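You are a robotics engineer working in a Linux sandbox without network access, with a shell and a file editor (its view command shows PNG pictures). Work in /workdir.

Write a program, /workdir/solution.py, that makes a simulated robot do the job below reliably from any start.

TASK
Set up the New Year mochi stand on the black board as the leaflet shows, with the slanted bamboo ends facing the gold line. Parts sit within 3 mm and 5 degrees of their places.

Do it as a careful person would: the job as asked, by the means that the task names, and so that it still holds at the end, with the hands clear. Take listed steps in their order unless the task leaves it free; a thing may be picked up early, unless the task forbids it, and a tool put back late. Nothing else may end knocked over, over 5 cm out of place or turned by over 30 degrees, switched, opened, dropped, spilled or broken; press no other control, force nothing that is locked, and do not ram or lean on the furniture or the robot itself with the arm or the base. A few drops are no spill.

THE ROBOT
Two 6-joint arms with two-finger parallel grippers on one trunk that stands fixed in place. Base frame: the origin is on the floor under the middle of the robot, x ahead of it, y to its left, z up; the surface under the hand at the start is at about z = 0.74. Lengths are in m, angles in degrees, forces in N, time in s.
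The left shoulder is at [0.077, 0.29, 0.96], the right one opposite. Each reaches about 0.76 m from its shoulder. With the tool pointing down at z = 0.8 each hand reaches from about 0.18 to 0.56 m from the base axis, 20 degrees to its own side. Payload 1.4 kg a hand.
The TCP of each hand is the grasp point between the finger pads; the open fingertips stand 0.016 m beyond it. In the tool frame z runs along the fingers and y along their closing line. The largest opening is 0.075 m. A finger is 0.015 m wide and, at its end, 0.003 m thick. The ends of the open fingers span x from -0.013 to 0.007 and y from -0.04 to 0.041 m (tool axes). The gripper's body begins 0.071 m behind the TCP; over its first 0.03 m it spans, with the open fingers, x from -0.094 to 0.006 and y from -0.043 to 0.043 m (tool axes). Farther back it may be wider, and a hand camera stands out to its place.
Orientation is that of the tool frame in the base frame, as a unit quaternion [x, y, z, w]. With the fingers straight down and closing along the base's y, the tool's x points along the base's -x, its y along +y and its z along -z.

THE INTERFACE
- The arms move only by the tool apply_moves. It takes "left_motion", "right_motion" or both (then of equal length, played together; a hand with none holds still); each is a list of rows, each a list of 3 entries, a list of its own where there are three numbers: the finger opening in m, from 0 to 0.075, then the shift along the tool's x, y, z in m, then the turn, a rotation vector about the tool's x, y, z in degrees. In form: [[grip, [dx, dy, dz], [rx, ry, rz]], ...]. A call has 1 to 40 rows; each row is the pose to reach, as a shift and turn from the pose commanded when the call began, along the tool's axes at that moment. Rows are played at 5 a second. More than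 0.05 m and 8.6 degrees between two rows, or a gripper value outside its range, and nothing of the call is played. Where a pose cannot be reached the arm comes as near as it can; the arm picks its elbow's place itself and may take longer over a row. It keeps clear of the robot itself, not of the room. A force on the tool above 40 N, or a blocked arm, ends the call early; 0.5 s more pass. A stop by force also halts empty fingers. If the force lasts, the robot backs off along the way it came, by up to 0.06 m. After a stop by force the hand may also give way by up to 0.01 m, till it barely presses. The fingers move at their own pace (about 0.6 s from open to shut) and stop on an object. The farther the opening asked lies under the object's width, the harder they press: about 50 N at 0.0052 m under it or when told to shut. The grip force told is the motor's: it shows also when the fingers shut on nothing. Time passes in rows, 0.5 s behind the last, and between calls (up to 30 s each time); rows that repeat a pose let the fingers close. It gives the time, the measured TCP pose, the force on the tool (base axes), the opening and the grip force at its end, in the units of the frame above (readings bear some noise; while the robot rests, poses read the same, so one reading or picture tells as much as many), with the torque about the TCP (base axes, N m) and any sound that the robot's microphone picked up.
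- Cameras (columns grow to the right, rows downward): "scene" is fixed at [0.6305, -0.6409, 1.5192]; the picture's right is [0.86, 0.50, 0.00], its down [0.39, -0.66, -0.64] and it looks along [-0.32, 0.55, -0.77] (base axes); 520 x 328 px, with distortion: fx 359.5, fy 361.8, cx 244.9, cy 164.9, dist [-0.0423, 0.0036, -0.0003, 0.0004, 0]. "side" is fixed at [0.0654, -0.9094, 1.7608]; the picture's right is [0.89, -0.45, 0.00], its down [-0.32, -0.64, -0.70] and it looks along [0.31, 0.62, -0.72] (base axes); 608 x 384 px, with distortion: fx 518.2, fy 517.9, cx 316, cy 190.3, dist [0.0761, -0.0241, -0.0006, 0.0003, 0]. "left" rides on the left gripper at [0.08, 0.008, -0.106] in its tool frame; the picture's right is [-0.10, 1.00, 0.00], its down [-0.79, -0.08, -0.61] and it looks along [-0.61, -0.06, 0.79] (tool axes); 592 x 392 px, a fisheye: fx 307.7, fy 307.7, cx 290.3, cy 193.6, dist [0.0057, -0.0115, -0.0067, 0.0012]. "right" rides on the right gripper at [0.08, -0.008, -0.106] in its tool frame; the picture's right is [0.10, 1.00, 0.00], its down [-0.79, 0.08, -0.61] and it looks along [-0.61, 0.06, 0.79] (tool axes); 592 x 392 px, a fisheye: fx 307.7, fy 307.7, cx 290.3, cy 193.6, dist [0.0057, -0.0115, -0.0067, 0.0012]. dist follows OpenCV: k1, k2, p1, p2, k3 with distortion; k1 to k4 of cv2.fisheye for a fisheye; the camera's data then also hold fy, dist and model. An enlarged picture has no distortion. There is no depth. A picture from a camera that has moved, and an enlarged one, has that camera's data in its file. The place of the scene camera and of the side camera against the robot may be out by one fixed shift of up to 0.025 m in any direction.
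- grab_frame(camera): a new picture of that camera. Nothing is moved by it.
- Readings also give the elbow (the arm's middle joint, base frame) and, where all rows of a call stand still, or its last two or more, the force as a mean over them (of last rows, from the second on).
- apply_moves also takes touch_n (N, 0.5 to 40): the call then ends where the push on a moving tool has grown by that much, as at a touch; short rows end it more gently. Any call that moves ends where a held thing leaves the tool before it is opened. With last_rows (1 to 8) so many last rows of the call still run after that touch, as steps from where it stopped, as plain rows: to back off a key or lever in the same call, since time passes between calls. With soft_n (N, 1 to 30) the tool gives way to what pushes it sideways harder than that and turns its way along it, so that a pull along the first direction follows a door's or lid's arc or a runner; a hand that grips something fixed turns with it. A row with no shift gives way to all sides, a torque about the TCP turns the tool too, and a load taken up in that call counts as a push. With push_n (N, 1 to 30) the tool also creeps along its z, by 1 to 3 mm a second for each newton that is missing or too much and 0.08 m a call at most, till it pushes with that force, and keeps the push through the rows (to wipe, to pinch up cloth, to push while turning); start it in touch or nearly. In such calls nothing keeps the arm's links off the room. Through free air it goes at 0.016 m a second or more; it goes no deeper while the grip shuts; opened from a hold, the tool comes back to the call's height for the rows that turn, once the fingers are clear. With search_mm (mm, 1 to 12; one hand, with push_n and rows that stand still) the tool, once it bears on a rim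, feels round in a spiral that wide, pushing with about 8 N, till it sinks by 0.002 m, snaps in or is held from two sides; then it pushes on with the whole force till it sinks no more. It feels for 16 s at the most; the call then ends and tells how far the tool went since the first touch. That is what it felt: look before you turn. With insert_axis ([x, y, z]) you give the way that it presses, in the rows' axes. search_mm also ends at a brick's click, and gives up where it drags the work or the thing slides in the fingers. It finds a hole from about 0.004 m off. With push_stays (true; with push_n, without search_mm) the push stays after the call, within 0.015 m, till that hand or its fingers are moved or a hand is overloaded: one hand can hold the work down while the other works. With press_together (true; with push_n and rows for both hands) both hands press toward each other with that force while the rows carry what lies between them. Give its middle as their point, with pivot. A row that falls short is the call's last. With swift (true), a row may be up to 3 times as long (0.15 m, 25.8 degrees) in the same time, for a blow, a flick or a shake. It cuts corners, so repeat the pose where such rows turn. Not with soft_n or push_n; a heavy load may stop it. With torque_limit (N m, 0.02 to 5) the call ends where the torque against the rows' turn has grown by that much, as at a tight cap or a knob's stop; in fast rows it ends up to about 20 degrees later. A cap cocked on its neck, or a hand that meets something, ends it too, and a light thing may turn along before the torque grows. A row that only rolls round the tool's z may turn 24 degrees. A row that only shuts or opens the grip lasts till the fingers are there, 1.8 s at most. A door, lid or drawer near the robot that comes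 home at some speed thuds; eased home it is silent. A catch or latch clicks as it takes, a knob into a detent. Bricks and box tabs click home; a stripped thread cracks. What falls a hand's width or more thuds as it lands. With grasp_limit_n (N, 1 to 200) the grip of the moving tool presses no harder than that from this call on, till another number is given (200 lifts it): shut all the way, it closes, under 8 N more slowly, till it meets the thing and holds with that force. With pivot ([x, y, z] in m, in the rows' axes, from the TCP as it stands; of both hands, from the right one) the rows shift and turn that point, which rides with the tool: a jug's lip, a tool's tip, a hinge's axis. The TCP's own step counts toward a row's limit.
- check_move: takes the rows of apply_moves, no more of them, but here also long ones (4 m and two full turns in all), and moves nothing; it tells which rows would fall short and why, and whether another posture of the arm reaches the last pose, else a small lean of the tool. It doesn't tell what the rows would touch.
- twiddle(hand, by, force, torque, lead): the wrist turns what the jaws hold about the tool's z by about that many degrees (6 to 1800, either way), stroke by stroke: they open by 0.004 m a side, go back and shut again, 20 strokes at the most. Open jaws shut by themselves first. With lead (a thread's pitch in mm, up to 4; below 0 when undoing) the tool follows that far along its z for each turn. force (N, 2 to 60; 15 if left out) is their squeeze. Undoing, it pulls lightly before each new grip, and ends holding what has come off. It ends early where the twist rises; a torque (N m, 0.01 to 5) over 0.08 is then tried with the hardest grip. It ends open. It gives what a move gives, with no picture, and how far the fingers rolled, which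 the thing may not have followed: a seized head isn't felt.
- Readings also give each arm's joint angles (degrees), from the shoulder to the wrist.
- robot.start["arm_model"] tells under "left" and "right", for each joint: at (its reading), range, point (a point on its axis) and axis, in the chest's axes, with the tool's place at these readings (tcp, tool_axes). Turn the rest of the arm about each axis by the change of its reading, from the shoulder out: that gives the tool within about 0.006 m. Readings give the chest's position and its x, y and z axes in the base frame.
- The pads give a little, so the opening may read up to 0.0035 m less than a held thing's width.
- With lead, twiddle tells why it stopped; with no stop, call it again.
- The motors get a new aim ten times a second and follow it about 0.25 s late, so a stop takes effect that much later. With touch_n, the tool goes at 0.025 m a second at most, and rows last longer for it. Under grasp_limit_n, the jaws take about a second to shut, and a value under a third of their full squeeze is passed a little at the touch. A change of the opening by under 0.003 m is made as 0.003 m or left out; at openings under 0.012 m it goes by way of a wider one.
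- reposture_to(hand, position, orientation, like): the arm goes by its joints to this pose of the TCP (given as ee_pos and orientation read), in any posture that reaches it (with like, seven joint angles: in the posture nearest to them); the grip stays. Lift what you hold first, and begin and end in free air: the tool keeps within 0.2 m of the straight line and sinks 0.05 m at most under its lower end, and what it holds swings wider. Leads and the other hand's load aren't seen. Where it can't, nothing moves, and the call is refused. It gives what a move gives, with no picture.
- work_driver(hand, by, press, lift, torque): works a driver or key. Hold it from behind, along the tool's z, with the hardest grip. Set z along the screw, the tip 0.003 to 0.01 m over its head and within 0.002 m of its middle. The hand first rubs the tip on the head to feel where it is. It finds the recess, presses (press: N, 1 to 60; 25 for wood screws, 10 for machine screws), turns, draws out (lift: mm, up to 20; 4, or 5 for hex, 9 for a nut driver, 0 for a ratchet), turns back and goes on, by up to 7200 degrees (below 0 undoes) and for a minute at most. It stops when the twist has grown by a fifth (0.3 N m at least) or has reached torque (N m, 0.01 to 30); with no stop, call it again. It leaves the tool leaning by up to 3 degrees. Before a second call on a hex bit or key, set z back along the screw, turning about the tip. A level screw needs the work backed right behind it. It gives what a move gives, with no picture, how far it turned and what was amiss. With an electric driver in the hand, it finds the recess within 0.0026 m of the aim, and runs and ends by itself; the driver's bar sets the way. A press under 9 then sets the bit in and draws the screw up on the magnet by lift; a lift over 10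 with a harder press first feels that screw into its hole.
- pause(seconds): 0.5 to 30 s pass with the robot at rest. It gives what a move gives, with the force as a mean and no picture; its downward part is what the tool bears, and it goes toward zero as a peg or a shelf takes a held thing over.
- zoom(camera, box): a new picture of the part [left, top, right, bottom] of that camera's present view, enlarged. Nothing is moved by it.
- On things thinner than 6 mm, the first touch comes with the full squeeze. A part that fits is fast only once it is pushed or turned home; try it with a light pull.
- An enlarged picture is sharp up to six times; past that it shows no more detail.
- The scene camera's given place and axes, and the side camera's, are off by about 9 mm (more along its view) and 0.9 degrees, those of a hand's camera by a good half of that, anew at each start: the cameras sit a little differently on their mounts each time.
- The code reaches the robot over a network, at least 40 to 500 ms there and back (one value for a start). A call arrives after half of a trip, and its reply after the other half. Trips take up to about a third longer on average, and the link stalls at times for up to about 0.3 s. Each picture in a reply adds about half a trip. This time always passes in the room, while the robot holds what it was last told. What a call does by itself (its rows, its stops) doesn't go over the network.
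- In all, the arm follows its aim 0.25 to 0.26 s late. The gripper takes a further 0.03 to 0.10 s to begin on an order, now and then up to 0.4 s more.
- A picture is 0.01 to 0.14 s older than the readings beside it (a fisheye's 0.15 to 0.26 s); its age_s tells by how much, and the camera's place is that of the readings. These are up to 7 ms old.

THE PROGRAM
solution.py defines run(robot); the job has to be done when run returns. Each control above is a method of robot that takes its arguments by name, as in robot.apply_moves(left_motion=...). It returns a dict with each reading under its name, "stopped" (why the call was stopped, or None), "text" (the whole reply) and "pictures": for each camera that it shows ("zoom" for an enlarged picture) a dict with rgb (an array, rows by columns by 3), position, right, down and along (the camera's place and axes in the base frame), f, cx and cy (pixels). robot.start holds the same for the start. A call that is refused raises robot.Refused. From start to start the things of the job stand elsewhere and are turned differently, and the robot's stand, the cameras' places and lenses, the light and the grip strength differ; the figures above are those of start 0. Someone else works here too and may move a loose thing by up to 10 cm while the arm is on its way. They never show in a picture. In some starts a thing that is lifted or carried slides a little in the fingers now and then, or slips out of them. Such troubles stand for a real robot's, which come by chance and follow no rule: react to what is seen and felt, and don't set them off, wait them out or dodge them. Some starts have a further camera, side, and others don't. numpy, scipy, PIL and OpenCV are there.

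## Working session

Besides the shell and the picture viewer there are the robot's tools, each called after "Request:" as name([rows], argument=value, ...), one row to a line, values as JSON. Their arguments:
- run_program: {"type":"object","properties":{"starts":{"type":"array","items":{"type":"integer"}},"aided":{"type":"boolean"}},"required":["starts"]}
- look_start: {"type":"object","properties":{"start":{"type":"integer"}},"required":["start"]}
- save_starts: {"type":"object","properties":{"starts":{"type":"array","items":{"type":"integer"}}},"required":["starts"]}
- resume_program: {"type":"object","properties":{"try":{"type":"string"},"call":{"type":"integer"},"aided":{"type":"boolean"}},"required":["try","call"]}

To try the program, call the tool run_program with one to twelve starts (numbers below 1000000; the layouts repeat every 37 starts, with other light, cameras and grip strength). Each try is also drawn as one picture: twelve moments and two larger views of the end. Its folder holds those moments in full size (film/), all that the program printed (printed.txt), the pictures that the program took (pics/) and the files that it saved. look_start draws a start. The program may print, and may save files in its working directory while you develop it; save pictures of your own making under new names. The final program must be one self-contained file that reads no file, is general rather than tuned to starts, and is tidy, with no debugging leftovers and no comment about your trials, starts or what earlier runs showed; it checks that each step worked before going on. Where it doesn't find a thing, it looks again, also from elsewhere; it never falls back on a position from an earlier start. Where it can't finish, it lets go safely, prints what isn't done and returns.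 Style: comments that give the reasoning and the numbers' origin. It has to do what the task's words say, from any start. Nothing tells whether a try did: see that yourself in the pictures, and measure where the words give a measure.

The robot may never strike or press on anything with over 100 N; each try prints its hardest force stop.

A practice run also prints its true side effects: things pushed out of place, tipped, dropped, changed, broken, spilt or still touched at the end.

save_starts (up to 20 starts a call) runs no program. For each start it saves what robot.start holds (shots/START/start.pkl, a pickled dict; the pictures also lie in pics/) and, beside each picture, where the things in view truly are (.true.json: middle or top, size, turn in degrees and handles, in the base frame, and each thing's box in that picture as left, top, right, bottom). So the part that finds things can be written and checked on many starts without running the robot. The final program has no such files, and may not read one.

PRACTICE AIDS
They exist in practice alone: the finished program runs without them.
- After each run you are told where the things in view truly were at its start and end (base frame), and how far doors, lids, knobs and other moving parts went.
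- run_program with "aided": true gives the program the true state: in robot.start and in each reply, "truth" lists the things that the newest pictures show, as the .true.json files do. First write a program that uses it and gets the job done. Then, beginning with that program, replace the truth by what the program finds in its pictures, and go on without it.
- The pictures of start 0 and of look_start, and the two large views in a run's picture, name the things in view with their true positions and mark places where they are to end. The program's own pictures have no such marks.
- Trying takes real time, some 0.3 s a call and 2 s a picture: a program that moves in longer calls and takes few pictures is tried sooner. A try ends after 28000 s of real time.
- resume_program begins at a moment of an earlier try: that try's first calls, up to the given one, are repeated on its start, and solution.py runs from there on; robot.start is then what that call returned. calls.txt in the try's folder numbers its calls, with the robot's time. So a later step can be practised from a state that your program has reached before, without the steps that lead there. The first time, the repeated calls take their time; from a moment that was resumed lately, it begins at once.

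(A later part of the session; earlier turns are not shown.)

```bash
cd /workdir; cat src/70*
```

```text
# ---------------------------------------------------------------- clearance, ways and plans

HOVER = 22 * MM      # a part's foot above the mouth of its place; slow descents this long land best
TRAVEL_ROOM = 0.022  # beside a moving arm, which trails its aim and cuts corners
LINK_RADIUS = 0.04
TRUNK = [cuboid((-200, 120), (-400, 400), (0, 930)), cuboid((-100, 90), (-90, 90), (930, 1700))]
# Other people's things stand farther along the bench, none within 0.58 m of the board's middle.
NEIGHBOURS = [cuboid((-300, 400), y, (-22, 80)) for y in ((570, 1200), (-1200, -570))]
NEIGHBOURS += [cuboid((80, 400), (540, 1200), (-22, 250))]

Move = collections.namedtuple("Move", "cost arm grip width goal taker", defaults=[None])


def hand_bodies(tool, opening):
    """The hand as posed groups of solids, the camera last."""
    fingers = [(tool @ pose(p=(0, side * opening / 2, 0)), finger) for finger, side in zip(FINGERS, (1, -1))]
    return fingers + [(tool, PALM), (tool, CAMERA)]


def link_points(arm, joints):
    """The elbow, the middle of the forearm, and the two joints of the wrist."""
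    points = arm.kin.links(joints)[1]
    return np.stack([points[..., 2, :], points[..., 2:4, :].mean(-2), points[..., 3, :], points[..., 4, :]], -2)


def arm_bodies(arm, joints, opening):
    ball = lathe([(25, -40), (40, -20), (40, 20), (25, 40)], sides=6).points
    points = link_points(arm, joints)
    links = [Solid(np.vstack([ball + points[i], ball + points[j]])) for i, j in ((0, 2), (2, 3))]
    return [(np.eye(4), links)] + hand_bodies(arm.tool(joints), opening)


def arm_distances(arm, joints, opening, bodies, load=None):
    """Distances as above for the arm at a stack of joint angles; the load is points in the tool frame."""
    hand, needs = HAND_POINTS + HAND_SIDES * np.reshape(opening, (-1, 1, 1)) / 2, HAND_ROOM
    if load is not None:
        hand, needs = np.vstack([hand[0], load]), np.r_[needs, np.zeros(len(load))]
    points = np.concatenate([apply(arm.tool(joints), hand), link_points(arm, joints)], -2)
    return distances(points, np.r_[needs, np.full(4, LINK_RADIUS)], bodies)


def stand_off(part, T, tool):
    """Where the hand starts toward a grip: halfway between above it and behind it, 25 mm over the part's top."""
    way = unit(UP - tool[..., :3, 2])
    rise = apply(T, part.box)[..., 2].max(-1) - tool[..., 2, 3] + 0.016 * np.abs(tool[..., 2, 2]) + 0.025
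    return shifted(tool, way * (rise / way[..., 2])[..., None])


class Scene:
    """What is known of the bench, and what the arms can do on it."""

    def __init__(self, arms):
        self.arms, self.parts = arms, parts_in_order()
        self.board = Thing("board", board_shape(), Patch(IS_RED, 8, (600, 3500)))
        self.leaflet, self.holder = Thing("leaflet", leaflet_shape()), Thing("fan holder", holder_shape())
        self.fan = next(part for part in self.parts if part.name == "fan")

    def other(self, arm):
        return self.arms[arm is self.arms[0]]

    def things(self, without=()):
        for arm in self.arms:
            if arm.load:
                arm.load.pose = arm.tool() @ arm.hold
        return [thing for thing in (self.board, self.leaflet, self.holder, *self.parts)
                if thing.pose is not None and thing not in without]

    def bodies(self, without=()):
        found = [(thing.pose, thing.shape.solids) for thing in self.things(without)] + [(np.eye(4), TRUNK)]
        if self.board.pose is not None:
            found.append((standing(*self.board.pose[:3, 3]), NEIGHBOURS))
        return found

    def bodies_for(self, arm):
        """All that this arm must keep off, the other arm included, and the points of its own load."""
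        other = self.other(arm)
        load = arm.load and apply(arm.hold, arm.load.points)
        return self.bodies([arm.load]) + arm_bodies(other, other.joints(), other.grip), load

    # Ways

    def way(self, arm, goal):
        """The shortest clear way to these joint angles, as corners, by way of poses above and behind its ends."""
        start = arm.joints()
        bodies, load = self.bodies_for(arm)
        ends = np.array([start, goal])
        end_room = arm_distances(arm, ends, arm.grip, bodies, load)
        known = {}

        def clear(a, b):
            if (a.tobytes(), b.tobytes()) not in known:
                path = np.linspace(a, b, int(np.abs(b - a).max() / (2 * DEG)) + 2)
                # Near its ends a way may be as tight as they are.
                gone = np.linalg.norm(arm.tool(path)[:, None, :3, 3] - arm.tool(ends)[:, :3, 3], axis=-1)
                need = np.minimum((end_room - 2 * MM + 0.2 * gone[..., None]).min(1), TRAVEL_ROOM)
                known[a.tobytes(), b.tobytes()] = np.all(arm_distances(arm, path, arm.grip, bodies, load) >= need)
            return known[a.tobytes(), b.tobytes()]

        def corners(joints):
            T = arm.tool(joints)
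            back = unit((arm.kin.base - T[:3, 3]) * (1, 1, 0))
            shifts = np.array([up * UP + b * back for up in (0.03, 0.06, 0.1, 0.15, 0.21) for b in (0, 0.04, 0.09, 0.16)])
            found = arm.joints_for(shifted(T, shifts))
            found[:, 3] = np.minimum(found[:, 3], 80 * DEG)  # high up, the hand has to lean forward
            return [joints, *found[arm.room(found) > 3 * DEG]]

        def length(way):
            return np.linalg.norm(np.diff(way, axis=0) * (1, 1, 1, 0.5, 0.5, 0.3), axis=1).sum()

        ways = [(start, a, b, goal) for a in corners(start) for b in corners(goal)]
        for way in sorted(ways, key=length):
            if clear(*way[:2]) and clear(*way[2:]) and clear(*way[1:3]):
                return np.array(way)
        return None

    def viewpoints(self, arm, points, distance, without=()):
        """Poses of the tool from which the camera sees these points from that far, clear of its fingers.
        Each has a cost that grows with what is hidden, and as the arm nears a joint's end or a thing."""
        headings, tilts = np.mgrid[-100:101:12.5, -30:51:10].reshape(2, -1) * DEG
        R, seat = turn(2, headings) @ turn(1, -tilts) @ FINGERS_DOWN, arm.seat()
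        tools = pose(R, points.mean(0) - R @ apply(seat, distance * unit(np.array([0, -0.25, 1]))))
        joints, (bodies, _) = arm.joints_for(tools), self.bodies_for(arm)
        able = arm.room(joints) > 6 * DEG
        gaps = arm_distances(arm, joints[able], OPEN, bodies).min(-1) if able.any() else []
        found = []
        for T, q, gap in zip(tools[able], joints[able], gaps):
            if gap > 0.015:
                eye, hidden = (T @ seat)[:3, 3], np.zeros(len(points), bool)
                for B, solids in bodies:
                    if not any(solids is thing.shape.solids for thing in without):
                        for solid in solids:
                            hidden |= solid.hides(apply(inv(B), eye), apply(inv(B), points), 0)
                found.append((3 * hidden.mean() + np.exp(-arm.room(q) / (15 * DEG)) + 40 * (FAR - gap), T))
        return found

    # Plans

    def effort(self, arm, part, T, grips, widths, bodies):
        """How awkward it is to take or leave a part at T with these grips: infinite if impossible, else a sum
        that grows as joints near their ends, as the hand leans, and as it nears something. Without bodies,
        only the joints are judged. T may be a stack."""
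        tools = T @ grips
        # The grip is judged a little raised, as the fingertips may brush what the part stands on.
        stations = np.stack([shifted(tools, 3 * MM * UP), stand_off(part, T, tools), shifted(tools, (part.sink + HOVER) * UP)])
        joints = arm.joints_for(stations)
        room = arm.room(joints).min(0)
        cost = 2 * np.exp(-np.maximum(room, 0) / (6 * DEG)) + 0.2 * ((lean_of(-tools) - 15 * DEG) / (45 * DEG)) ** 2
        # An arm that is nearly straight is soft up and down and can hardly correct its reach.
        cost = np.where(room > 2.5 * DEG, cost + 2 * np.exp(-np.maximum(joints[0, ..., 2] - 20 * DEG, 0) / (12 * DEG)), np.inf)
        able = np.isfinite(cost)
        if bodies and able.any():
            openings = opening_for(np.broadcast_to(widths, able.shape)[able])
            ways = np.stack([joints[0][able], (joints[0][able] + joints[1][able]) / 2, joints[1][able]])
            gaps = arm_distances(arm, ways, openings, bodies).min(0)
            cost[able] += np.where(gaps.min(-1) > 0, np.exp(-np.maximum(gaps, 0) / (5 * MM)).sum(-1), np.inf)
        return cost

    def efforts(self, part, poses, grips, widths):
        """The efforts by pose, arm and grip."""
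        bodies = self.bodies([part])
        return np.array([[self.effort(arm, part, T, grips, widths, bodies) for arm in self.arms] for T in poses])

    def free_places(self, part):
        places = self.board.pose @ part.places
        taken = [other.pose[:3, 3] for other in self.parts if other.name == part.name and other is not part and other.pose is not None]
        return np.array([T for T in places if all(np.linalg.norm(T[:3, 3] - p) > 0.03 for p in taken)])

    def misplacement(self, part):
        """How far a part is from the nearest of its places, as a share of the 3 mm and 5 degrees allowed."""
        middle = pose(p=part.middle)
        misses = np.array([offset(part.alike(part.pose, T) @ middle, T @ middle) for T in self.free_places(part)])
        misses[:, 2] /= 2  # heights are measured less well, and only tell whether it has gone home
        return np.maximum(np.linalg.norm(misses[:, :3], axis=1) / (3 * MM), np.linalg.norm(misses[:, 3:], axis=1) / (5 * DEG)).min()

    def free_spots(self, part):
        """Poses on the table, in front of the board or beside it, where a part can be set down for a new grip."""
        grid = [(x, y, TABLE_Z) for x in np.arange(-0.17, 0.06, 0.02) for y in np.arange(-0.36, 0.37, 0.02)]
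        spots = np.array(grid) + self.board.pose[:3, 3] * (1, 1, 0)
        radius = np.linalg.norm(part.points[:, :2], axis=1).max()
        room = distances(spots[:, None] + 0.015 * UP, radius, self.bodies([part]))[:, 1:].min(1)
        spots = spots[(room > 0.018) & (spots[:, 0] - radius > self.board.pose[0, 3] - 0.21)]
        yaws = np.arange(0, 360, 15) * DEG
        return pose(turn(2, yaws), spots[:, None]).reshape(-1, 4, 4)

    def holder_of(self, part):
        return next((arm for arm in self.arms if arm.load is part), None)

    def plan(self, part, direct=True):
        """The next move of a part: to its place if one grip serves at both ends, else to a change of grip."""
        places, holder = self.free_places(part), self.holder_of(part)
        if holder:
            grips, widths = inv(holder.hold)[None], np.array([holder.span])
            here = np.array([[0 if arm is holder else np.inf] for arm in self.arms])
        else:
            grips, widths = part.grips, part.widths
            here = self.efforts(part, [part.pose], grips, widths)[0] + part.doubts
        there = self.efforts(part, places, grips, widths)
        k, a, g = np.unravel_index(np.argmin(here + there), there.shape)
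        move = Move(here[a, g] + there[k, a, g] if direct else np.inf, self.arms[a], grips[g], widths[g], places[k])
        if move.cost > 4:
            there = (self.efforts(part, places, part.grips, part.widths) if holder else there).min(0) + part.doubts
            firsts, seconds = self.easiest(here, grips, widths), self.easiest(there, part.grips, part.widths)
            change = self.hand_overs if part is self.fan else self.relays
            move = min([move, *change(part, firsts, seconds)], key=lambda m: m.cost)
        if not np.isfinite(move.cost):
            raise Trouble(f"no grip takes the {part.name} toward its place")
        return move

    def easiest(self, costs, grips, widths):
        return [Move(costs[a, g], self.arms[a], grips[g], widths[g], None)
                for a in (0, 1) for g in np.argsort(costs[a])[:12] if np.isfinite(costs[a, g])]

    def costs_at(self, part, moves, spots, bodies=None):
        return np.array([move.cost + self.effort(move.arm, part, spots, move.grip, move.width, bodies) for move in moves])

    def relays(self, part, firsts, seconds):
        """The best move to a spot on the table where one of the first grips can give way to one of the second."""
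        spots = self.free_spots(part)
        if not (firsts and seconds and len(spots)):
            return []
        # Clearance is slow to work out, so that is done for a sample of the spots that the joints allow.
        rough = self.costs_at(part, firsts, spots).min(0) + self.costs_at(part, seconds, spots).min(0)
        order = np.argsort(rough)[:np.isfinite(rough).sum() + 1]
        spots = spots[order[np.unique((np.linspace(0, 0.7, 60) ** 2 * len(order)).astype(int))]]
        bodies = self.bodies([part])
        total = self.costs_at(part, firsts, spots, bodies) + self.costs_at(part, seconds, spots, bodies).min(0)
        i, k = np.unravel_index(np.argmin(total), total.shape)
        return [firsts[i]._replace(cost=total[i, k] + 1, goal=spots[k])]

    def hand_overs(self, part, firsts, seconds):
        """The fan can't stand by itself, so it goes from hand to hand in the air, low over the table."""
        spots = np.array([standing(x, y, z, yaw * DEG) for x in np.arange(0.36, 0.49, 0.04) for y in np.arange(-0.24, 0.25, 0.06)
                          for z in (0.78, 0.82, 0.86) for yaw in range(-60, 61, 15)])
        bodies = self.bodies([part])
        spots = spots[distances(apply(spots, part.points), 0, bodies).min(1) > 0.035]
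        pairs = [(giver, taker, min(self.passing(part, giver, taker), self.passing(part, taker, giver)))
                 for giver in firsts for taker in seconds if giver.arm is not taker.arm]
        pairs = [(giver._replace(cost=giver.cost + 1 + 4 * np.exp(-gap / (5 * MM))), taker) for giver, taker, gap in pairs if gap > 2 * MM]
        moves = []
        for giver, taker in sorted(pairs, key=lambda pair: pair[0].cost + pair[1].cost)[:12]:
            rough = self.costs_at(part, [giver, taker], spots).sum(0)
            best = spots[np.argsort(rough + 4 * spots[:, 2, 3])[:40]]
            total = self.costs_at(part, [giver, taker], best, bodies).sum(0) + 4 * (best[:, 2, 3] - 0.78)
            for k in np.argsort(total)[:np.isfinite(total).sum()]:
                joints = [move.arm.joints_for(best[k] @ move.grip) for move in (giver, taker)]
                links = distances(link_points(taker.arm, joints[1]), LINK_RADIUS, arm_bodies(giver.arm, joints[0], giver.width))
                if links[1:].min() > 0.03:
                    moves.append(giver._replace(cost=total[k], goal=best[k], taker=taker))
                    break
        return moves

    @staticmethod
    def passing(part, moving, still):
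        """The clearance between an open hand on its way to or from a part and the hand that holds it."""
        away = (stand_off(part, np.eye(4), moving.grip) - moving.grip)[:3, 3]
        tools = np.array([shifted(moving.grip, share * away) for share in (0, 0.15, 0.4)])
        hand = apply(tools, HAND_POINTS + HAND_SIDES * opening_for(moving.width) / 2)
        return distances(hand, HAND_ROOM / 2, hand_bodies(still.grip, still.width))[:, 1:].min()
```

```bash
cd /workdir; cat src/80* src/90*
```

```text
# ---------------------------------------------------------------- looking

BOARD_Z = TABLE_Z + 0.022
FAN_FOOT_Z = TABLE_Z + 0.007  # in its holder
BENCH = (0.22, -0.62), (0.82, 0.62)  # corners of the stretch of table where the job's things may be
GOOD = 0.6  # right fits have a quality of 0.7 to 1, wrong ones seldom over 0.5


class HandView(View):
    """A hand camera's picture, kept with the arm's readings so that it can be placed anew after a calibration."""

    def __init__(self, picture, arm):
        super().__init__(picture, None)
        self.arm, self.q, self.lag, self.opening = arm, arm.q, arm.aim - arm.q, arm.width

    def tool(self):
        return self.arm.tool(self.q + self.arm.slack(self.q, self.lag, self.arm.errors))


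class Eyes:
    """Finds the things in the hand cameras' pictures. The fixed cameras are too far off and miss parts of the table."""

    def __init__(self, robot, scene):
        self.robot, self.scene = robot, scene
        self.calibration = Calibration(scene.arms)

    def update(self, views):
        """Places the views, and what may hide things in them, by what is now known."""
        for view in views:
            other = self.scene.other(view.arm)
            view.camera = view.tool() @ view.arm.seat()
            view.screens = [(None, *body, 2 * MM) for body in hand_bodies(view.tool(), view.opening)[:-1]]
            view.screens += [(thing.shape, thing.pose, thing.shape.solids, 1.5 * MM) for thing in self.scene.things()]
            if view is views[-1] or view.q is view.arm.q:
                view.screens += [(None, *body, 5 * MM) for body in arm_bodies(other, other.joints(), other.width)]
        return views

    def whole(self, arm):
        return self.update([HandView(self.robot.grab_frame(camera=arm.side)["pictures"][arm.side], arm)])[0]

    def close_up(self, view, points):
        """An enlarged picture round these points; it shows finer detail than the whole one."""
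        uv, size = view.project(points), np.array(view.rgb.shape[1::-1])
        half = min(max(0.6 * np.ptp(uv, axis=0).max(), 50), size[1] / 2 - 1)
        middle = np.clip((uv.min(0) + uv.max(0)) / 2, half, size - half)
        reply = self.robot.zoom(camera=view.arm.side, box=[int(c) for c in (*(middle - half), *(middle + half))])
        return self.update([HandView(reply["pictures"]["zoom"], view.arm)])[0]

    def calibrate(self, views):
        """From the first pictures: each camera's seat on its hand, the board's place and the arms' errors."""
        board = self.scene.board
        for arm in self.scene.arms:
            own = [view for view in views if view.arm is arm]
            for view in own:
                view.camera, view.screens = arm.seat(), []
            found = climb(own, fingers_shape(), np.eye(4), spread(5, 5, 0.5, 0.5))
            if found.quality > GOOD:
                self.calibration.tips[arm] = apply(inv(arm.seat()) @ found.pose, FINGERTIPS)
        # At first a camera's direction is off by up to 7 degrees, so each view is searched by itself.
        for rough in True, False:
            self.calibration.records, seen = {arm: [] for arm in self.scene.arms}, []
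            for view in self.update(views):
                if rough:
                    guesses = [standing(*spot, yaw * DEG) for yaw in (0, -15, 15, -30, 30) for spot in self.spots(view, board, BOARD_Z)]
                for T in guesses if rough else [board.pose]:
                    found = climb([view], board.shape, T, spread(10, 12, 3.5, 3.5) if rough else spread(3, 3, 1, 1))
                    if found.quality > 0.8 and found.count > 150:
                        self.calibration.add(view, found)
                        seen.append(found.pose)
                        break
            if not all(self.calibration.records.values()):
                return False
            board.pose = self.calibration.solve(standing(*seen[0][:2, 3], BOARD_Z, yaw_of(seen[0])))
        return True

    def spots(self, view, thing, foot):
        P = patches(view, thing.patch, foot)
        return P[np.all((P[:, :2] > BENCH[0]) & (P[:, :2] < BENCH[1]), 1)]

    def find_leaflet(self, views):
        """It stands behind the board, 0.2 to 0.3 m from the red block."""
        leaflet, board = self.scene.leaflet, self.scene.board
        fits = [climb(self.update(views), leaflet.shape, board.pose @ standing(0.24, y, TABLE_Z - BOARD_Z), spread(25, 3, 1, 5))
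                for y in (0, -0.07, 0.07)]
        found = max(fits, key=lambda f: f.quality)
        if found.quality > 0.45:
            leaflet.pose = standing(*found.pose[:2, 3], TABLE_Z, yaw_of(found.pose))

    def find(self, part, views, near=None):
        """Looks for a part that stands on the table at every patch of its colour, or those within 0.13 m of a place."""
        is_fan = part is self.scene.fan
        others, tries = self.scene.bodies([part, self.scene.holder] if is_fan else [part]), []
        for view in self.update(views):
            for spot in self.spots(view, part, FAN_FOOT_Z if is_fan else TABLE_Z):
                free = distances(spot[None] + 0.012 * UP, 0, others)[1:].min() > 0.008
                if free and (near is None or np.linalg.norm(spot - near) < 0.13):
                    tries.append((np.linalg.norm(spot - view.eye), view, spot))
        best, merit = None, GOOD - 0.25
        for distance, view, spot in sorted(tries, key=lambda t: t[0]):
            handicap = 0.3 * distance  # far off, even a wrong shape comes within a pixel
            if 0.95 - handicap > merit:
                yaws = range(-60, 61, 30) if is_fan else range(0, 360 // part.turns, 30)
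                fits = [fit([view], part.shape, standing(*spot, yaw * DEG), spread(6, 1.5, 0.7, 12)) for yaw in yaws]
                found = fit([view], part.shape, max(fits, key=sureness).pose, spread(4, 1, 0.3, 8))
                if sureness(found) - handicap > merit:
                    best, merit = found, sureness(found) - handicap
        return best

    def see_board(self, view):
        """Learns from the board in this view and makes the arm's pose agree with it. Tells whether the board showed.
        The pedestal and the dish hide much of it, so once they sit in their places their own edges count with it."""
        arm, board = view.arm, self.scene.board
        riders = [(part.shape, inv(board.pose) @ part.pose) for part in self.scene.parts[:2] if part.done]
        found = climb([view], board.shape, board.pose, spread(3, 3, 0.7, 0.7), riders)
        if found.quality < GOOD or found.count < 60:
            return False
        in_camera = inv(view.camera) @ found.pose
        if found.quality > 0.8 and found.count > 200:
            self.calibration.add(view, found)
            change = self.calibration.solve(board.pose) @ inv(board.pose)
            for thing in self.scene.things():
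                thing.pose = change @ thing.pose
        arm.drift = np.eye(4)
        arm.drift = board.pose @ inv(view.tool() @ arm.seat() @ in_camera)
        self.update([view])
        return True

    def measure(self, part, views, spread, guesses=None):
        """Fits a part near its known pose, or the best of some guesses, in enlarged pictures. None if it isn't there."""
        guesses = [part.pose] if guesses is None else guesses
        closes = [self.close_up(view, np.vstack([apply(T, part.box) for T in guesses])) for view in views]
        fits = [climb(closes, part.shape, T, spread) for T in guesses]
        found = fit(closes, part.shape, max(fits, key=sureness).pose, spread / 2)
        return part.alike(found.pose, part.pose) if found.quality > GOOD - 0.1 else None


def sureness(found):
    """A fit's quality, less an allowance for chance where only a part of the thing shows."""
    return found.quality - 0.4 * (1 - found.share)


# ---------------------------------------------------------------- the job

# Poses of the tool as (ahead, outward, height, heading inward, lean), well above all that stands on the table.
PARK = 0.22, 0.52, 0.99, -50, 0
SURVEY = [(0.30, 0.44, 0.99, -10, 5), (0.36, 0.38, 1.0, 0, 27), (0.36, 0.12, 1.0, 15, 27), (0.31, 0.16, 0.99, 10, 5)]
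SECOND_SURVEY = [(0.26, 0.30, 0.98, 25, -5), (0.38, 0.24, 1.02, -30, 25), (0.38, 0.42, 1.02, 35, 25), (0.27, 0.05, 0.98, -15, 0)]


def lookout(arm, ahead, outward, height, heading, lean):
    R = turn(2, arm.kin.sign * heading * DEG) @ turn(1, -lean * DEG) @ FINGERS_DOWN
    return pose(R, (ahead, -arm.kin.sign * outward, height))


class Job:
    def __init__(self, robot):
        self.arms = [Arm(robot, side) for side in ("left", "right")]
        self.scene = Scene(self.arms)
        self.eyes = Eyes(robot, self.scene)

    # Getting about

    def move(self, arm, motion, *arguments):
        """Runs a motion. A soft load that settles in the grip is taken for a lost one, so then it goes on."""
        for _ in range(3):
            stopped = motion(*arguments)
            if not stopped:
                return
            if "left the tool" not in stopped or (arm.load and not arm.feels_load()):
                break
        raise Trouble(f"the {arm.side} arm: {stopped}")

    def go(self, arm, T):
        def travel():
            way = self.scene.way(arm, arm.joints_for(T))
            return "no clear way" if way is None else arm.travel(way)

        if arm.astray:
            arm.reposture(arm.tool())
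        arm.drift = np.eye(4)
        self.move(arm, travel)

    def park(self, arm):
        if np.linalg.norm(offset(arm.tool(), lookout(arm, *PARK))[:3]) > 0.03:
            self.go(arm, lookout(arm, *PARK))

    # Looking round

    def tour(self, poses):
        views = []
        for arm in self.arms:
            self.park(self.scene.other(arm))
            arm.grip = OPEN
            for where in poses:
                self.go(arm, lookout(arm, *where))
                views.append(self.eyes.whole(arm))
        return views

    def survey(self):
        scene, views = self.scene, []
        for poses in SURVEY, SECOND_SURVEY:
            views += self.tour(poses)
            if scene.board.pose is None and not self.eyes.calibrate(views):
                continue
            if scene.leaflet.pose is None:
                self.eyes.find_leaflet(views)
            # The plainest colours first: what is known can't be taken for something else.
            for part in sorted(scene.parts, key=lambda p: p.patch.colour is IS_DARK):
                found = part.pose is None and self.eyes.find(part, views)
                if found:
                    self.note(part, found.pose)
            missing = [thing.name for thing in (scene.board, scene.leaflet, *scene.parts) if thing.pose is None]
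            if not missing:
                return
        raise Trouble("not found: " + ", ".join(missing))

    def note(self, part, T):
        part.pose, holder = T, self.scene.holder_of(part)
        if holder:
            holder.hold = inv(holder.tool()) @ T
        elif part is self.scene.fan and not self.on_board(part):
            self.scene.holder.pose = standing(*T[:2, 3], TABLE_Z, yaw_of(T))

    def on_board(self, part):
        return self.scene.board.shape.solids[0].distance(apply(inv(self.scene.board.pose), part.pose[:3, 3]) * (1, 1, 0)) < 1e-6

    def find_again(self, part):
        """For a part that isn't where it was: looks there from above, then over the whole table."""
        last, part.pose = part.pose[:3, 3], None
        if part is self.scene.fan:
            self.scene.holder.pose = None
        arm = self.arms[int(last[1] < 0)]
        self.park(self.scene.other(arm))
        arm.grip = OPEN
        places = [(cost + lean_of(-T), T) for cost, T in self.scene.viewpoints(arm, last[None] + 0.03 * UP, 0.36) if T[2, 3] > 0.94]
        if places:
            self.go(arm, min(places, key=lambda place: place[0])[1])
            found = self.eyes.find(part, [self.eyes.whole(arm)], last)
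            if found and sureness(found) > GOOD:
                return self.note(part, found.pose)
        self.survey()

    def watch(self, arm, fan):
        """Brings a free hand's camera before the fan's face. A hand that pinches the leaf sees it only edge-on."""
        points = apply(fan.pose, MM * np.array([(0, 0, z) for z in range(-20, 161, 20)] + [(0, 40, 132), (0, -40, 132)]))
        places = [(cost - 3 * abs(unit(points.mean(0) - (T @ arm.seat())[:3, 3]) @ fan.pose[:3, 0]), T)
                  for distance in (0.23, 0.3) for cost, T in self.scene.viewpoints(arm, points, distance, [fan])]
        arm.grip = OPEN
        self.go_to_best(arm, places)

    def go_to_best(self, arm, places):
        for _, T in sorted(places, key=lambda place: place[0])[:10]:
            if self.scene.way(arm, arm.joints_for(T)) is not None:
                return self.go(arm, T)
        raise Trouble(f"the {arm.side} hand can't get to a place to look from")

    def look(self, arms, part, spread, guesses=None):
        """Measures a part from where these hands are; near the board, against the board."""
        views = [self.eyes.whole(arm) for arm in arms]
        if self.on_board(part):
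            for view in views:
                self.eyes.see_board(view)
        return self.eyes.measure(part, views, spread, None if guesses is None else guesses(part.pose))

    def see_load(self, arm, watchers):
        """Measures how a hand holds its load, which may have slid down by some 16 mm and tipped in the fingers."""
        part, soft = arm.load, not arm.load.sink
        seen = self.look(watchers, part, spread(2, 3, 1 if part.turns > 4 else 3, 3),
                         lambda T: [shifted(T, -drop * MM * UP) for drop in (0, 8, 16)])
        if seen is None or not arm.feels_load():
            raise Trouble(f"the {part.name} isn't in the hand as it should be")
        if soft:
            # A round outline tells its direction well but not its distance; that follows from its sliding only downward.
            middle, expected = apply(seen, part.middle), apply(part.pose, part.middle)
            sight = middle - (arm.tool() @ arm.seat())[:3, 3]
            seen = shifted(seen, sight * ((expected - middle)[:2] @ sight[:2]) / (sight[:2] @ sight[:2]))
        self.note(part, seen)

    # Taking

    def close_in(self, part, move, trusting=False):
        """Brings an open hand round a part, with a look before and after. Tells whether the part was as expected."""
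        arm, planned = move.arm, part.pose
        arm.grip = opening_for(move.width)
        self.go(arm, stand_off(part, part.pose, part.pose @ move.grip))
        # From afar, the heading of a posy or of the orange is easily mistaken.
        yaws = range(0, 360, 30) if part.turns == 1 and part is not self.scene.fan else [0]
        seen = self.look([arm], part, spread(3, 2, 0.7, 10), lambda T: [T @ standing(0, 0, 0, yaw * DEG) for yaw in yaws])
        if seen is None:
            raise Lost(part, "isn't where it was")
        self.note(part, seen)
        if not near(seen, planned, 8, 8):
            return False
        self.move(arm, arm.approach, part.pose @ move.grip)
        seen = self.look([arm], part, spread(1.5, 1.5, 0.7, 2))
        if seen is not None and near(seen, part.pose, 5, 8):
            self.note(part, seen)
        elif not trusting:
            self.move(arm, arm.line, stand_off(part, part.pose, arm.tool()), 0.05)
            return False
        return True

    def grasp(self, part, move):
        arm = move.arm
        arm.settle(part.pose @ move.grip, FINGERTIPS, np.array([2 * MM, 2 * MM, 1.7 * MM, 4 * DEG, 4 * DEG, 4 * DEG]), 3)
        if part.squeeze < 7:  # from close by, the fingers meet soft food more slowly
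            arm.set_grip(move.width + 4 * MM, grasp_limit_n=part.squeeze)
        arm.set_grip(0, 3, grasp_limit_n=part.squeeze)
        if not (arm.feels_load() and 0.75 * move.width - 2 * MM < arm.width < move.width + 4 * MM):
            raise Trouble(f"the fingers closed to {arm.width / MM:.0f} mm on the {part.name}")
        if "mochi" in part.name:
            part.shape = squashed(part.shape, move.grip[:3, 1], (arm.width + 2 * MM) / np.ptp(part.box[:, 0]))
        # The fingers centre the part between them.
        hold = inv(arm.tool()) @ part.pose
        arm.load, arm.hold, arm.span = part, shifted(hold, (0, -(hold @ move.grip)[1, 3], 0)), move.width
        part.done = False

    def take(self, part):
        """Lifts a part; returns the move planned for it."""
        for attempt in range(5):
            move = self.scene.plan(part)
            self.park(self.scene.other(move.arm))
            if self.close_in(part, move, trusting=attempt >= 2):  # from the grip, the hand may hide too much of it
                self.grasp(part, move)
                self.move(move.arm, move.arm.line, shifted(move.arm.tool(), (0.045 if part is self.scene.fan else 0.03) * UP), 0.04)
                return move
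        raise Trouble(f"the {part.name} is seen somewhere else each time")

    # Putting

    def deliver(self, part, move):
        """Carries a held part to the move's goal and leaves it there. One that has slid may need a new plan."""
        for _ in range(5):
            arm, other = move.arm, self.scene.other(move.arm)
            sink = part.sink if move.goal[2, 3] > TABLE_Z + MM and not move.taker else 0
            self.go(arm, shifted(move.goal, (0 if move.taker else sink + HOVER) * UP) @ inv(arm.hold))
            watchers = [arm]
            if part is self.scene.fan:
                self.watch(other, part)
                watchers = [other] if move.taker else [arm, other]
            self.see_load(arm, watchers)
            if not near(inv(arm.hold), move.grip, 7, 6):
                move = self.scene.plan(part)
            elif move.taker:
                self.hand_over(part, move)
                move = self.scene.plan(part)
            else:
                return self.put(part, move, sink, watchers)
            if part is self.scene.fan:
                self.park(self.scene.other(move.arm))
        raise Trouble(f"the {part.name} doesn't get to its place")

    def hand_over(self, part, move):
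        giver = move.arm
        if not any(self.close_in(part, move.taker, trusting) for trusting in (False, True)):
            raise Trouble(f"the other hand doesn't get to the {part.name}")
        self.grasp(part, move.taker)
        self.release(giver)

    def put(self, part, move, sink, watchers):
        arm, board = move.arm, self.scene.board
        place = inv(board.pose) @ move.goal
        tolerance = np.array([0.7 * MM, 0.7 * MM, (3 if sink else 1.5) * MM, 2 * DEG, 2 * DEG, 2 * DEG])
        if not self.on_board(part):
            tolerance[:2] = 5 * MM

        def goal(height):
            return shifted(board.pose @ place, height * UP)

        def tool(height):
            return goal(height) @ inv(arm.hold)

        for _ in range(4):
            for _ in range(2):
                if not near(arm.tool(), tool(sink + HOVER), 5, 4):
                    self.move(arm, arm.line, tool(sink + HOVER), 0.03)
                    self.see_load(arm, watchers)
            # Each further move scatters by a millimetre, so what needs no pushing in is let go just over its place.
            self.move(arm, arm.approach, tool(sink + (5 if sink else 3) * MM))
            arm.settle(tool(sink + (4 if sink else 1.5) * MM), arm.hold[:3, 3], tolerance, 4)
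            if sink:
                self.move(arm, arm.line, tool(-4 * MM), 0.01)
                self.see_load(arm, watchers)
            if self.seated(part, offset(arm.tool() @ arm.hold, goal(0)), sink, tolerance):
                break
            self.move(arm, arm.line, tool(sink + HOVER), 0.03)
            self.see_load(arm, watchers)
        else:
            raise Trouble(f"the {part.name} won't go into its place")
        self.release(arm, goal(0))
        seen = self.look(watchers, part, spread(2, 1.5, 1.5, 3))
        if seen is None:
            raise Lost(part, "isn't where it was let go")
        part.pose = seen
        if self.on_board(part):
            part.tries += 1
            part.done = self.scene.misplacement(part) < (0.7 if part.tries < 4 else 1)

    def seated(self, part, miss, sink, tolerance):
        if sink:
            return miss[2] < sink - 3 * MM
        return np.all(np.abs(miss - [0, 0, 1.5 * MM, 0, 0, 0]) < 2 * tolerance)

    def release(self, arm, T=None):
        part, arm.load = arm.load, None
        part.pose, part.shape = part.pose if T is None else T, part.free_shape
        arm.set_grip(opening_for(arm.span))
        self.move(arm, arm.line, stand_off(part, part.pose, arm.tool()), 0.05)

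    def work(self):
        self.survey()
        for part in self.scene.parts:
            for _ in range(6):
                try:
                    if not part.done:
                        self.deliver(part, self.take(part))
                except Lost as lost:
                    self.find_again(lost.part)
        for arm in self.arms:
            self.park(arm)


def run(robot):
    Job(robot).work()
```

```bash
cd /workdir; cat exp/hook.py build.py dev.py tmp/ed.py tmp/sumr.py tmp/p1.py tmp/v1.py tmp/v2.py
```

```text
import pickle, time, traceback
_L={'f':None,'r':None,'views':[], 'job':None}
def _log(*a):
    _L['f'].write(' '.join(str(x) for x in a)+'\n'); _L['f'].flush()
def _v6(d): return '[%s | %s]'%(' '.join('%.1f'%(x/MM) for x in d[:3]),' '.join('%.1f'%(x/DEG) for x in d[3:]))
class _Logged:
    def __init__(s,robot): s.r=robot; s.start=robot.start; s.Refused=robot.Refused; s.n=0; s.t=0; s.truth=None; s.f=open('calls_text.txt','w')
    def __getattr__(s,name):
        def call(**kw):
            s.n+=1; r=getattr(s.r,name)(**kw); s.t=r.get('time_s',s.t); s.last=r
            if r.get('pictures') and name=='grab_frame': s.truth=r.get('truth')
            s.f.write(f'--- {s.n} {name} '+' '.join(f'{k}={len(v)} rows, last {np.round(np.r_[v[-1][0],v[-1][1],v[-1][2]],4).tolist()}' if k.endswith('motion') else f'{k}={v}' for k,v in kw.items())+'\n'+r['text']+'\n'); s.f.flush()
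            if r.get('stopped'): _log('   !! stopped',s.n,r['stopped'])
            for l in r['text'].split('\n'):
                if 'sound' in l.lower() or 'hear' in l.lower() or 'short by' in l: _log('   !!',s.n,l[:200])
            return r
        return call
_TN={'pedestal':('wooden pedestal',0),'dish':('offering dish',0),'large mochi':('large round mochi',0),'small mochi':('small round mochi',0),'orange':('little orange',90),'fan':('paper fan',90),'posy':('bamboo posy',90)}
def _truth(part,T):
    """estimate minus truth, both relative to the board"""
    tr=_L['r'].truth; sc=_L['job'].scene
    if not tr or part.name not in _TN: return ''
    for t in tr:
        if t['name']=='lacquer board': _L['B']=standing(t['centre'][0]-.006,t['centre'][1],.762,(t['yaw']+90)*DEG)
    c=[t for t in tr if t['name']==_TN[part.name][0]]
    if not c or 'B' not in _L: return ''
    E=_L['B']@inv(sc.board.pose)@T; mid=apply(E,np.array([0,0,part.box[:,2].max()/2]))
    t=min(c,key=lambda t:np.linalg.norm(np.array(t['centre'])-mid))
    return 'est-truth %.1f %.1f z%.1f yaw %.1f lean %.1f/%s'%(*((mid-t['centre'])[:2]/MM),(E[2,3]-t['foot_top_z'][0])/MM,wrap(yaw_of(E)-(t['yaw']+_TN[part.name][1])*DEG,2*np.pi/part.turns)/DEG if part.turns<5 else 0,lean_of(E)/DEG,t.get('tilt'))
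def _wrap(cls,name,before=None,after=None):
    if not hasattr(cls,name): return
    old=getattr(cls,name)
    def new(self,*a,**k):
        if before: before(self,*a,**k)
        r=old(self,*a,**k)
        if after: after(r,self,*a,**k)
        return r
    setattr(cls,name,new)
def _at(): return '@%d t%.0f'%(_L['r'].n,_L['r'].t)
_fit0=fit
def fit(views,shape,T,spread,*a):
    f=_fit0(views,shape,T,spread,*a); _L['fit']=f; _L['guess']=T; return f
def _keep(view):
    sc=_L['job'].scene
    _L['views'].append(dict(n=_L['r'].n,side=view.arm.side,pic={k:v for k,v in list(_L['r'].last['pictures'].values())[0].items()},q=view.q,lag=view.lag,opening=view.opening,camera=view.camera,tool=view.tool(),errors=view.arm.errors.copy(),drift=view.arm.drift,
        poses=[t.pose for t in (sc.board,sc.leaflet,sc.holder,*sc.parts)],other=(sc.other(view.arm).q,sc.other(view.arm).aim,sc.other(view.arm).width,sc.other(view.arm).errors.copy()),truth=_L['r'].truth,hold=view.arm.hold if view.arm.load else None))
_wrap(Eyes,'whole',after=lambda r,s,*a,**k:_keep(r)); _wrap(Eyes,'close_up',after=lambda r,s,*a,**k:_keep(r))
_wrap(Eyes,'calibrate',after=lambda r,s,v:_log('calibrated',r,[len(x) for x in s.calibration.records.values()],len(s.calibration.tips),_at()))
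_wrap(Eyes,'find',after=lambda r,s,p,v,*a,**k:_log('  find',p.name,len(v),'none' if r is None else 'q%.2f n%d (%.3f %.3f %.0f) %s'%(r.quality,r.count,*r.pose[:2,3],yaw_of(r.pose)/DEG,_truth(p,r.pose))))
_wrap(Eyes,'see_board',after=lambda r,s,v:_log('  board',r,'q%.2f n%d'%(_L['fit'].quality,_L['fit'].count),'seen',_v6(offset(_L['fit'].pose,_L['guess'])),'drift',_v6(offset(v.arm.drift@s.scene.board.pose,s.scene.board.pose))))
_wrap(Eyes,'measure',after=lambda r,s,p,*a,**k:_log('  measure',p.name,_at(),'q%.2f n%d'%(_L['fit'].quality,_L['fit'].count),'NONE' if r is None else _v6(offset(r,p.pose))+' '+_truth(p,r)))
def _plan(m,s,p,*a,**k):
    d=lambda T:'%d/%d'%(lean_of(-T)/DEG,m.arm.room(m.arm.joints_for(T))/DEG)
    _log('PLAN',p.name,_at(),m.arm.side,'cost %.1f'%m.cost,d(p.pose@m.grip),'held' if s.holder_of(p) else '','>',d(m.goal@m.grip),'goal',np.round((inv(s.board.pose)@m.goal)[:3,3]/MM).tolist(),'handover' if m.taker else '')
_wrap(Scene,'plan',after=_plan)
_wrap(Arm,'approach',after=lambda r,s,T,*a,**k:_log('  approach',_at(),_v6(offset(s.tool(),T))))
_wrap(Arm,'nudge',after=lambda r,s,g,p,t:_log('  nudge',_v6(offset(s.tool()@pose(p=p),g@pose(p=p)))))
_wrap(Arm,'set_grip',after=lambda r,s,o,*a,**k:_log('  grip',_at(),'%.1f -> %.1f mm %.1f N'%(o/MM,s.width/MM,s.squeeze)))
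_wrap(Scene,'misplacement',after=lambda r,s,p:_log('  MISPLACED',p.name,'%.2f'%r))
_wrap(Arm,'feels_load',after=lambda r,s:r or _log('  feels',r,'%.1f mm %.1f N'%(s.width/MM,s.squeeze)))
_wrap(Job,'watch',after=lambda r,s,a,p:_log('  watch',_at(),a.side,'face %.2f'%abs(unit(apply(p.pose,p.middle)-(a.tool()@a.seat())[:3,3])@p.pose[:3,0])))
_wrap(Job,'seated',after=lambda r,s,p,m,*a,**k:_log('  SEATED',r,_v6(m)))
_L['moves']=[]
def _f0(s,path,*a,**k): _L['m']=dict(n=_L['r'].n,side=s.side,q0=s.q.copy(),at0=s.joints(),aim0=s.aim.copy(),way0=s.way.copy(),path=np.array(path),errors=s.errors.copy(),by=traceback.extract_stack(limit=3)[0].name,load=s.load and s.load.name)
def _f1(r,s,path,*a,**k): _L['moves'].append(dict(_L['m'],q1=s.q.copy(),at1=s.joints(),aim1=s.aim.copy(),way1=s.way.copy(),stopped=r))
_wrap(Arm,'follow',_f0,_f1)
_wrap(Job,'__init__',after=lambda r,s,robot:_L.update(job=s))
_T0=Trouble.__init__
def _T(self,*a): _log('TROUBLE',_at(),*a); _T0(self,*a)
Trouble.__init__=_T
_run0=run
def run(robot):
    _L['f']=open('log.txt','w'); _L['r']=_Logged(robot)
    try: _run0(_L['r'])
    except Exception: _log(traceback.format_exc()); print('EXC',traceback.format_exc().split('\n')[-2][-70:])
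    _log('END',_at(),'cpu %.0f'%time.process_time())
    pickle.dump((_L['views'],{k:v for k,v in robot.start.items() if k!='pictures'}),open('views.pkl','wb')); pickle.dump(_L['moves'],open('moves.pkl','wb'))
import sys,glob
def build(files,out='solution.py'):
    open(out,'w').write(''.join(open(f).read() for f in files))
if __name__=='__main__':
    build(sys.argv[1:] or sorted(glob.glob('src/*.py')))
import pickle,glob,sys,time,json,os
import numpy as np
np.set_printoptions(precision=3,suppress=True,linewidth=200)
from mont import mont
for _f in sorted(glob.glob('/workdir/src/*.py')): exec(compile(open(_f).read(),_f,'exec'))
class Stub:
    def __init__(s,start): s.start=start
def load_start(n): return pickle.load(open(f'/workdir/shots/{n}/start.pkl','rb'))
def draw(view,items,scale=2,rad=1.0):
    im=cv2.resize(np.ascontiguousarray(view.rgb[...,::-1]),None,fx=scale,fy=scale,interpolation=cv2.INTER_CUBIC)
    for shape,T in items:
        s=Sighting(view,shape,T,np.zeros(6))
        if s.count<12: continue
        f,c=s.nearest()
        for uv,ok in zip(s.uv,(c>.3)&(np.abs(f)<1)):
            cv2.circle(im,tuple(np.round(((uv+.5)*scale-.5)*16).astype(int)),int(16*rad),(255,255,0) if ok else (255,0,255),-1,cv2.LINE_AA,4)
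    return im
def crop(im,view,shape,T,scale=2,pad=25):
    uv=view.project(apply(T,shape.corners))*scale; a=np.maximum(uv.min(0)-pad,0).astype(int); b=(uv.max(0)+pad).astype(int)
    return im[a[1]:b[1],a[0]:b[0]]
def fitsize(im,n):
    k=n/max(im.shape[:2]); return cv2.resize(im,None,fx=k,fy=k,interpolation=cv2.INTER_AREA if k<1 else cv2.INTER_CUBIC)
def sub(f,a,b):
    f=f if f.startswith('/') else '/workdir/'+f if f.startswith(('exp','tmp')) else '/workdir/src/'+f
    s=open(f).read(); assert s.count(a)==1,(f,a,s.count(a)); open(f,'w').write(s.replace(a,b))
# compact summary of a run's logs
import sys,glob,re
for d in sorted(glob.glob(f'/workdir/runs/{sys.argv[1]}_start*'),key=lambda d:int(d.split('start')[1])):
    if len(sys.argv)>2 and d.split('start')[1] not in sys.argv[2:]: continue
    out=[]; last=''
    for l in open(d+'/log.txt'):
        l=l.rstrip()
        if l.startswith('PLAN'):
            m=re.match(r'PLAN (.*) @(\d+) t\d+ (\w)\w+ cost (\S+)',l); out.append('| %s@%s%s%s'%(m.group(1)[:3],m.group(2),m.group(3),'*' if ('-22.0]' in l or 'handover' in l) else ''))
        elif 'measure' in l:
            last=l
            if 'NONE' in l: out.append('NONE')
        elif 'SEATED False' in l: out.append('unseated')
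        elif 'MISPLACED' in l:
            m=re.search(r'est-truth (\S+) (\S+)',last); out.append(l.split()[-1]+('(%s,%s)'%m.groups() if m else ''))
        elif 'board False' in l: out.append('nb')
        elif '!!' in l: out.append('!'+('left' if 'left the tool' in l else l[6:90]))
        elif l.startswith(('TROUBLE','END','NOTE')) or 'Error' in l: out.append('<'+l[:110]+'>')
    print(d.split('start')[1],' '.join(out))
import sys; sys.path.insert(0,'tmp')
from dev import *
from lay import layout
NAME={'wooden pedestal':('pedestal',0),'offering dish':('dish',0),'large round mochi':('large mochi',0),'small round mochi':('small mochi',0),'little orange':('orange',90),'paper fan':('fan',90),'bamboo posy':('posy',90)}
def fill(sc,L):
    for t in L:
        c=t['centre']
        if t['name'] in NAME:
            n,d=NAME[t['name']]; p=[p for p in sc.parts if p.name==n and p.pose is None][0]; p.pose=standing(*c[:2],t['foot_top_z'][0],(t['yaw']+d)*DEG)
        if t['name']=='lacquer board': sc.board.pose=standing(c[0]-.006,c[1],.762)
        if t['name']=='stone holder': sc.holder.pose=standing(*c[:2],.74,(t['yaw']+90)*DEG)
        if t['name']=='mochi stand leaflet': sc.leaflet.pose=standing(*c[:2],.74,(t['yaw']+90)*DEG)
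def scene(n):
    stub=Stub(load_start(n)); arms=[Arm(stub,s) for s in('left','right')]; sc=Scene(arms); fill(sc,layout(n)); return sc
def desc(arm,T):
    q=arm.joints_for(T); z=T[:3,2]; return '%d°/%d'%(np.arccos(-z[2])/DEG,arm.room(q)/DEG)
if __name__=='__main__':
  for n in map(int,sys.argv[1:]):
    sc=scene(n); out=[]; t0=time.time()
    if sc.leaflet.pose is None: sc.leaflet.pose=standing(sc.board.pose[0,3]+.215,sc.board.pose[1,3]+(.07 if n in(16,18) else 0),.74)
    for p in sc.parts:
        for k in range(3):
            try: m=sc.plan(p)
            except Trouble as e: out.append(p.name+' FAIL'); p.pose=sc.free_places(p)[0]; break
            direct=m.goal[2,3]>.7405 and m.taker is None
            out.append('%s%s %s %.1f %s>%s'%(p.name[:3],'' if direct else '*',m.arm.side[0],m.cost,desc(m.arm,p.pose@m.grip),desc(m.arm,m.goal@m.grip)))
            p.pose=m.goal
            if m.taker:
                p.pose=sc.free_places(p)[0]; out[-1]+=' (%s %.2f %.2f %.2f %d; %s>%s)'%(m.taker.arm.side[0],*m.goal[:3,3],yaw_of(m.goal)/DEG,desc(m.taker.arm,m.goal@m.taker.grip),desc(m.taker.arm,p.pose@m.taker.grip))
            if direct or m.taker: break
    print(n,'%.0fs'%(time.time()-t0),' | '.join(out),flush=True)
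from rv import *
R=Run(sys.argv[1]); names=sys.argv[2].split(',') if sys.argv[2]!='-' else ()
mont([fitsize(R.img(int(n),names),520) for n in sys.argv[3:]],'tmp/s.png',3)
from rv import *
ims=[]
for a in sys.argv[1:]:
    run,name,*ns=a.split(':'); R=Run(run)
    for n in ns:
        n=int(n); v=R.view(n); p=R.part(name); d=R.by[n]; S=p.shape
        if d['hold'] is not None and 'mochi' in name: S=squashed(S,(inv(p.pose)@d['tool'])[:3,1],(d['opening']+2*MM)/np.ptp(p.box[:,0])); v.screens=[s for s in v.screens if s[0] is not p.shape]
        im=draw(v,[(S,p.pose)],1,1.2); cv2.putText(im,str(n),(5,20),0,.6,(0,255,0),2); ims.append(fitsize(im,400))
mont(ims,'tmp/s.png',4)
```

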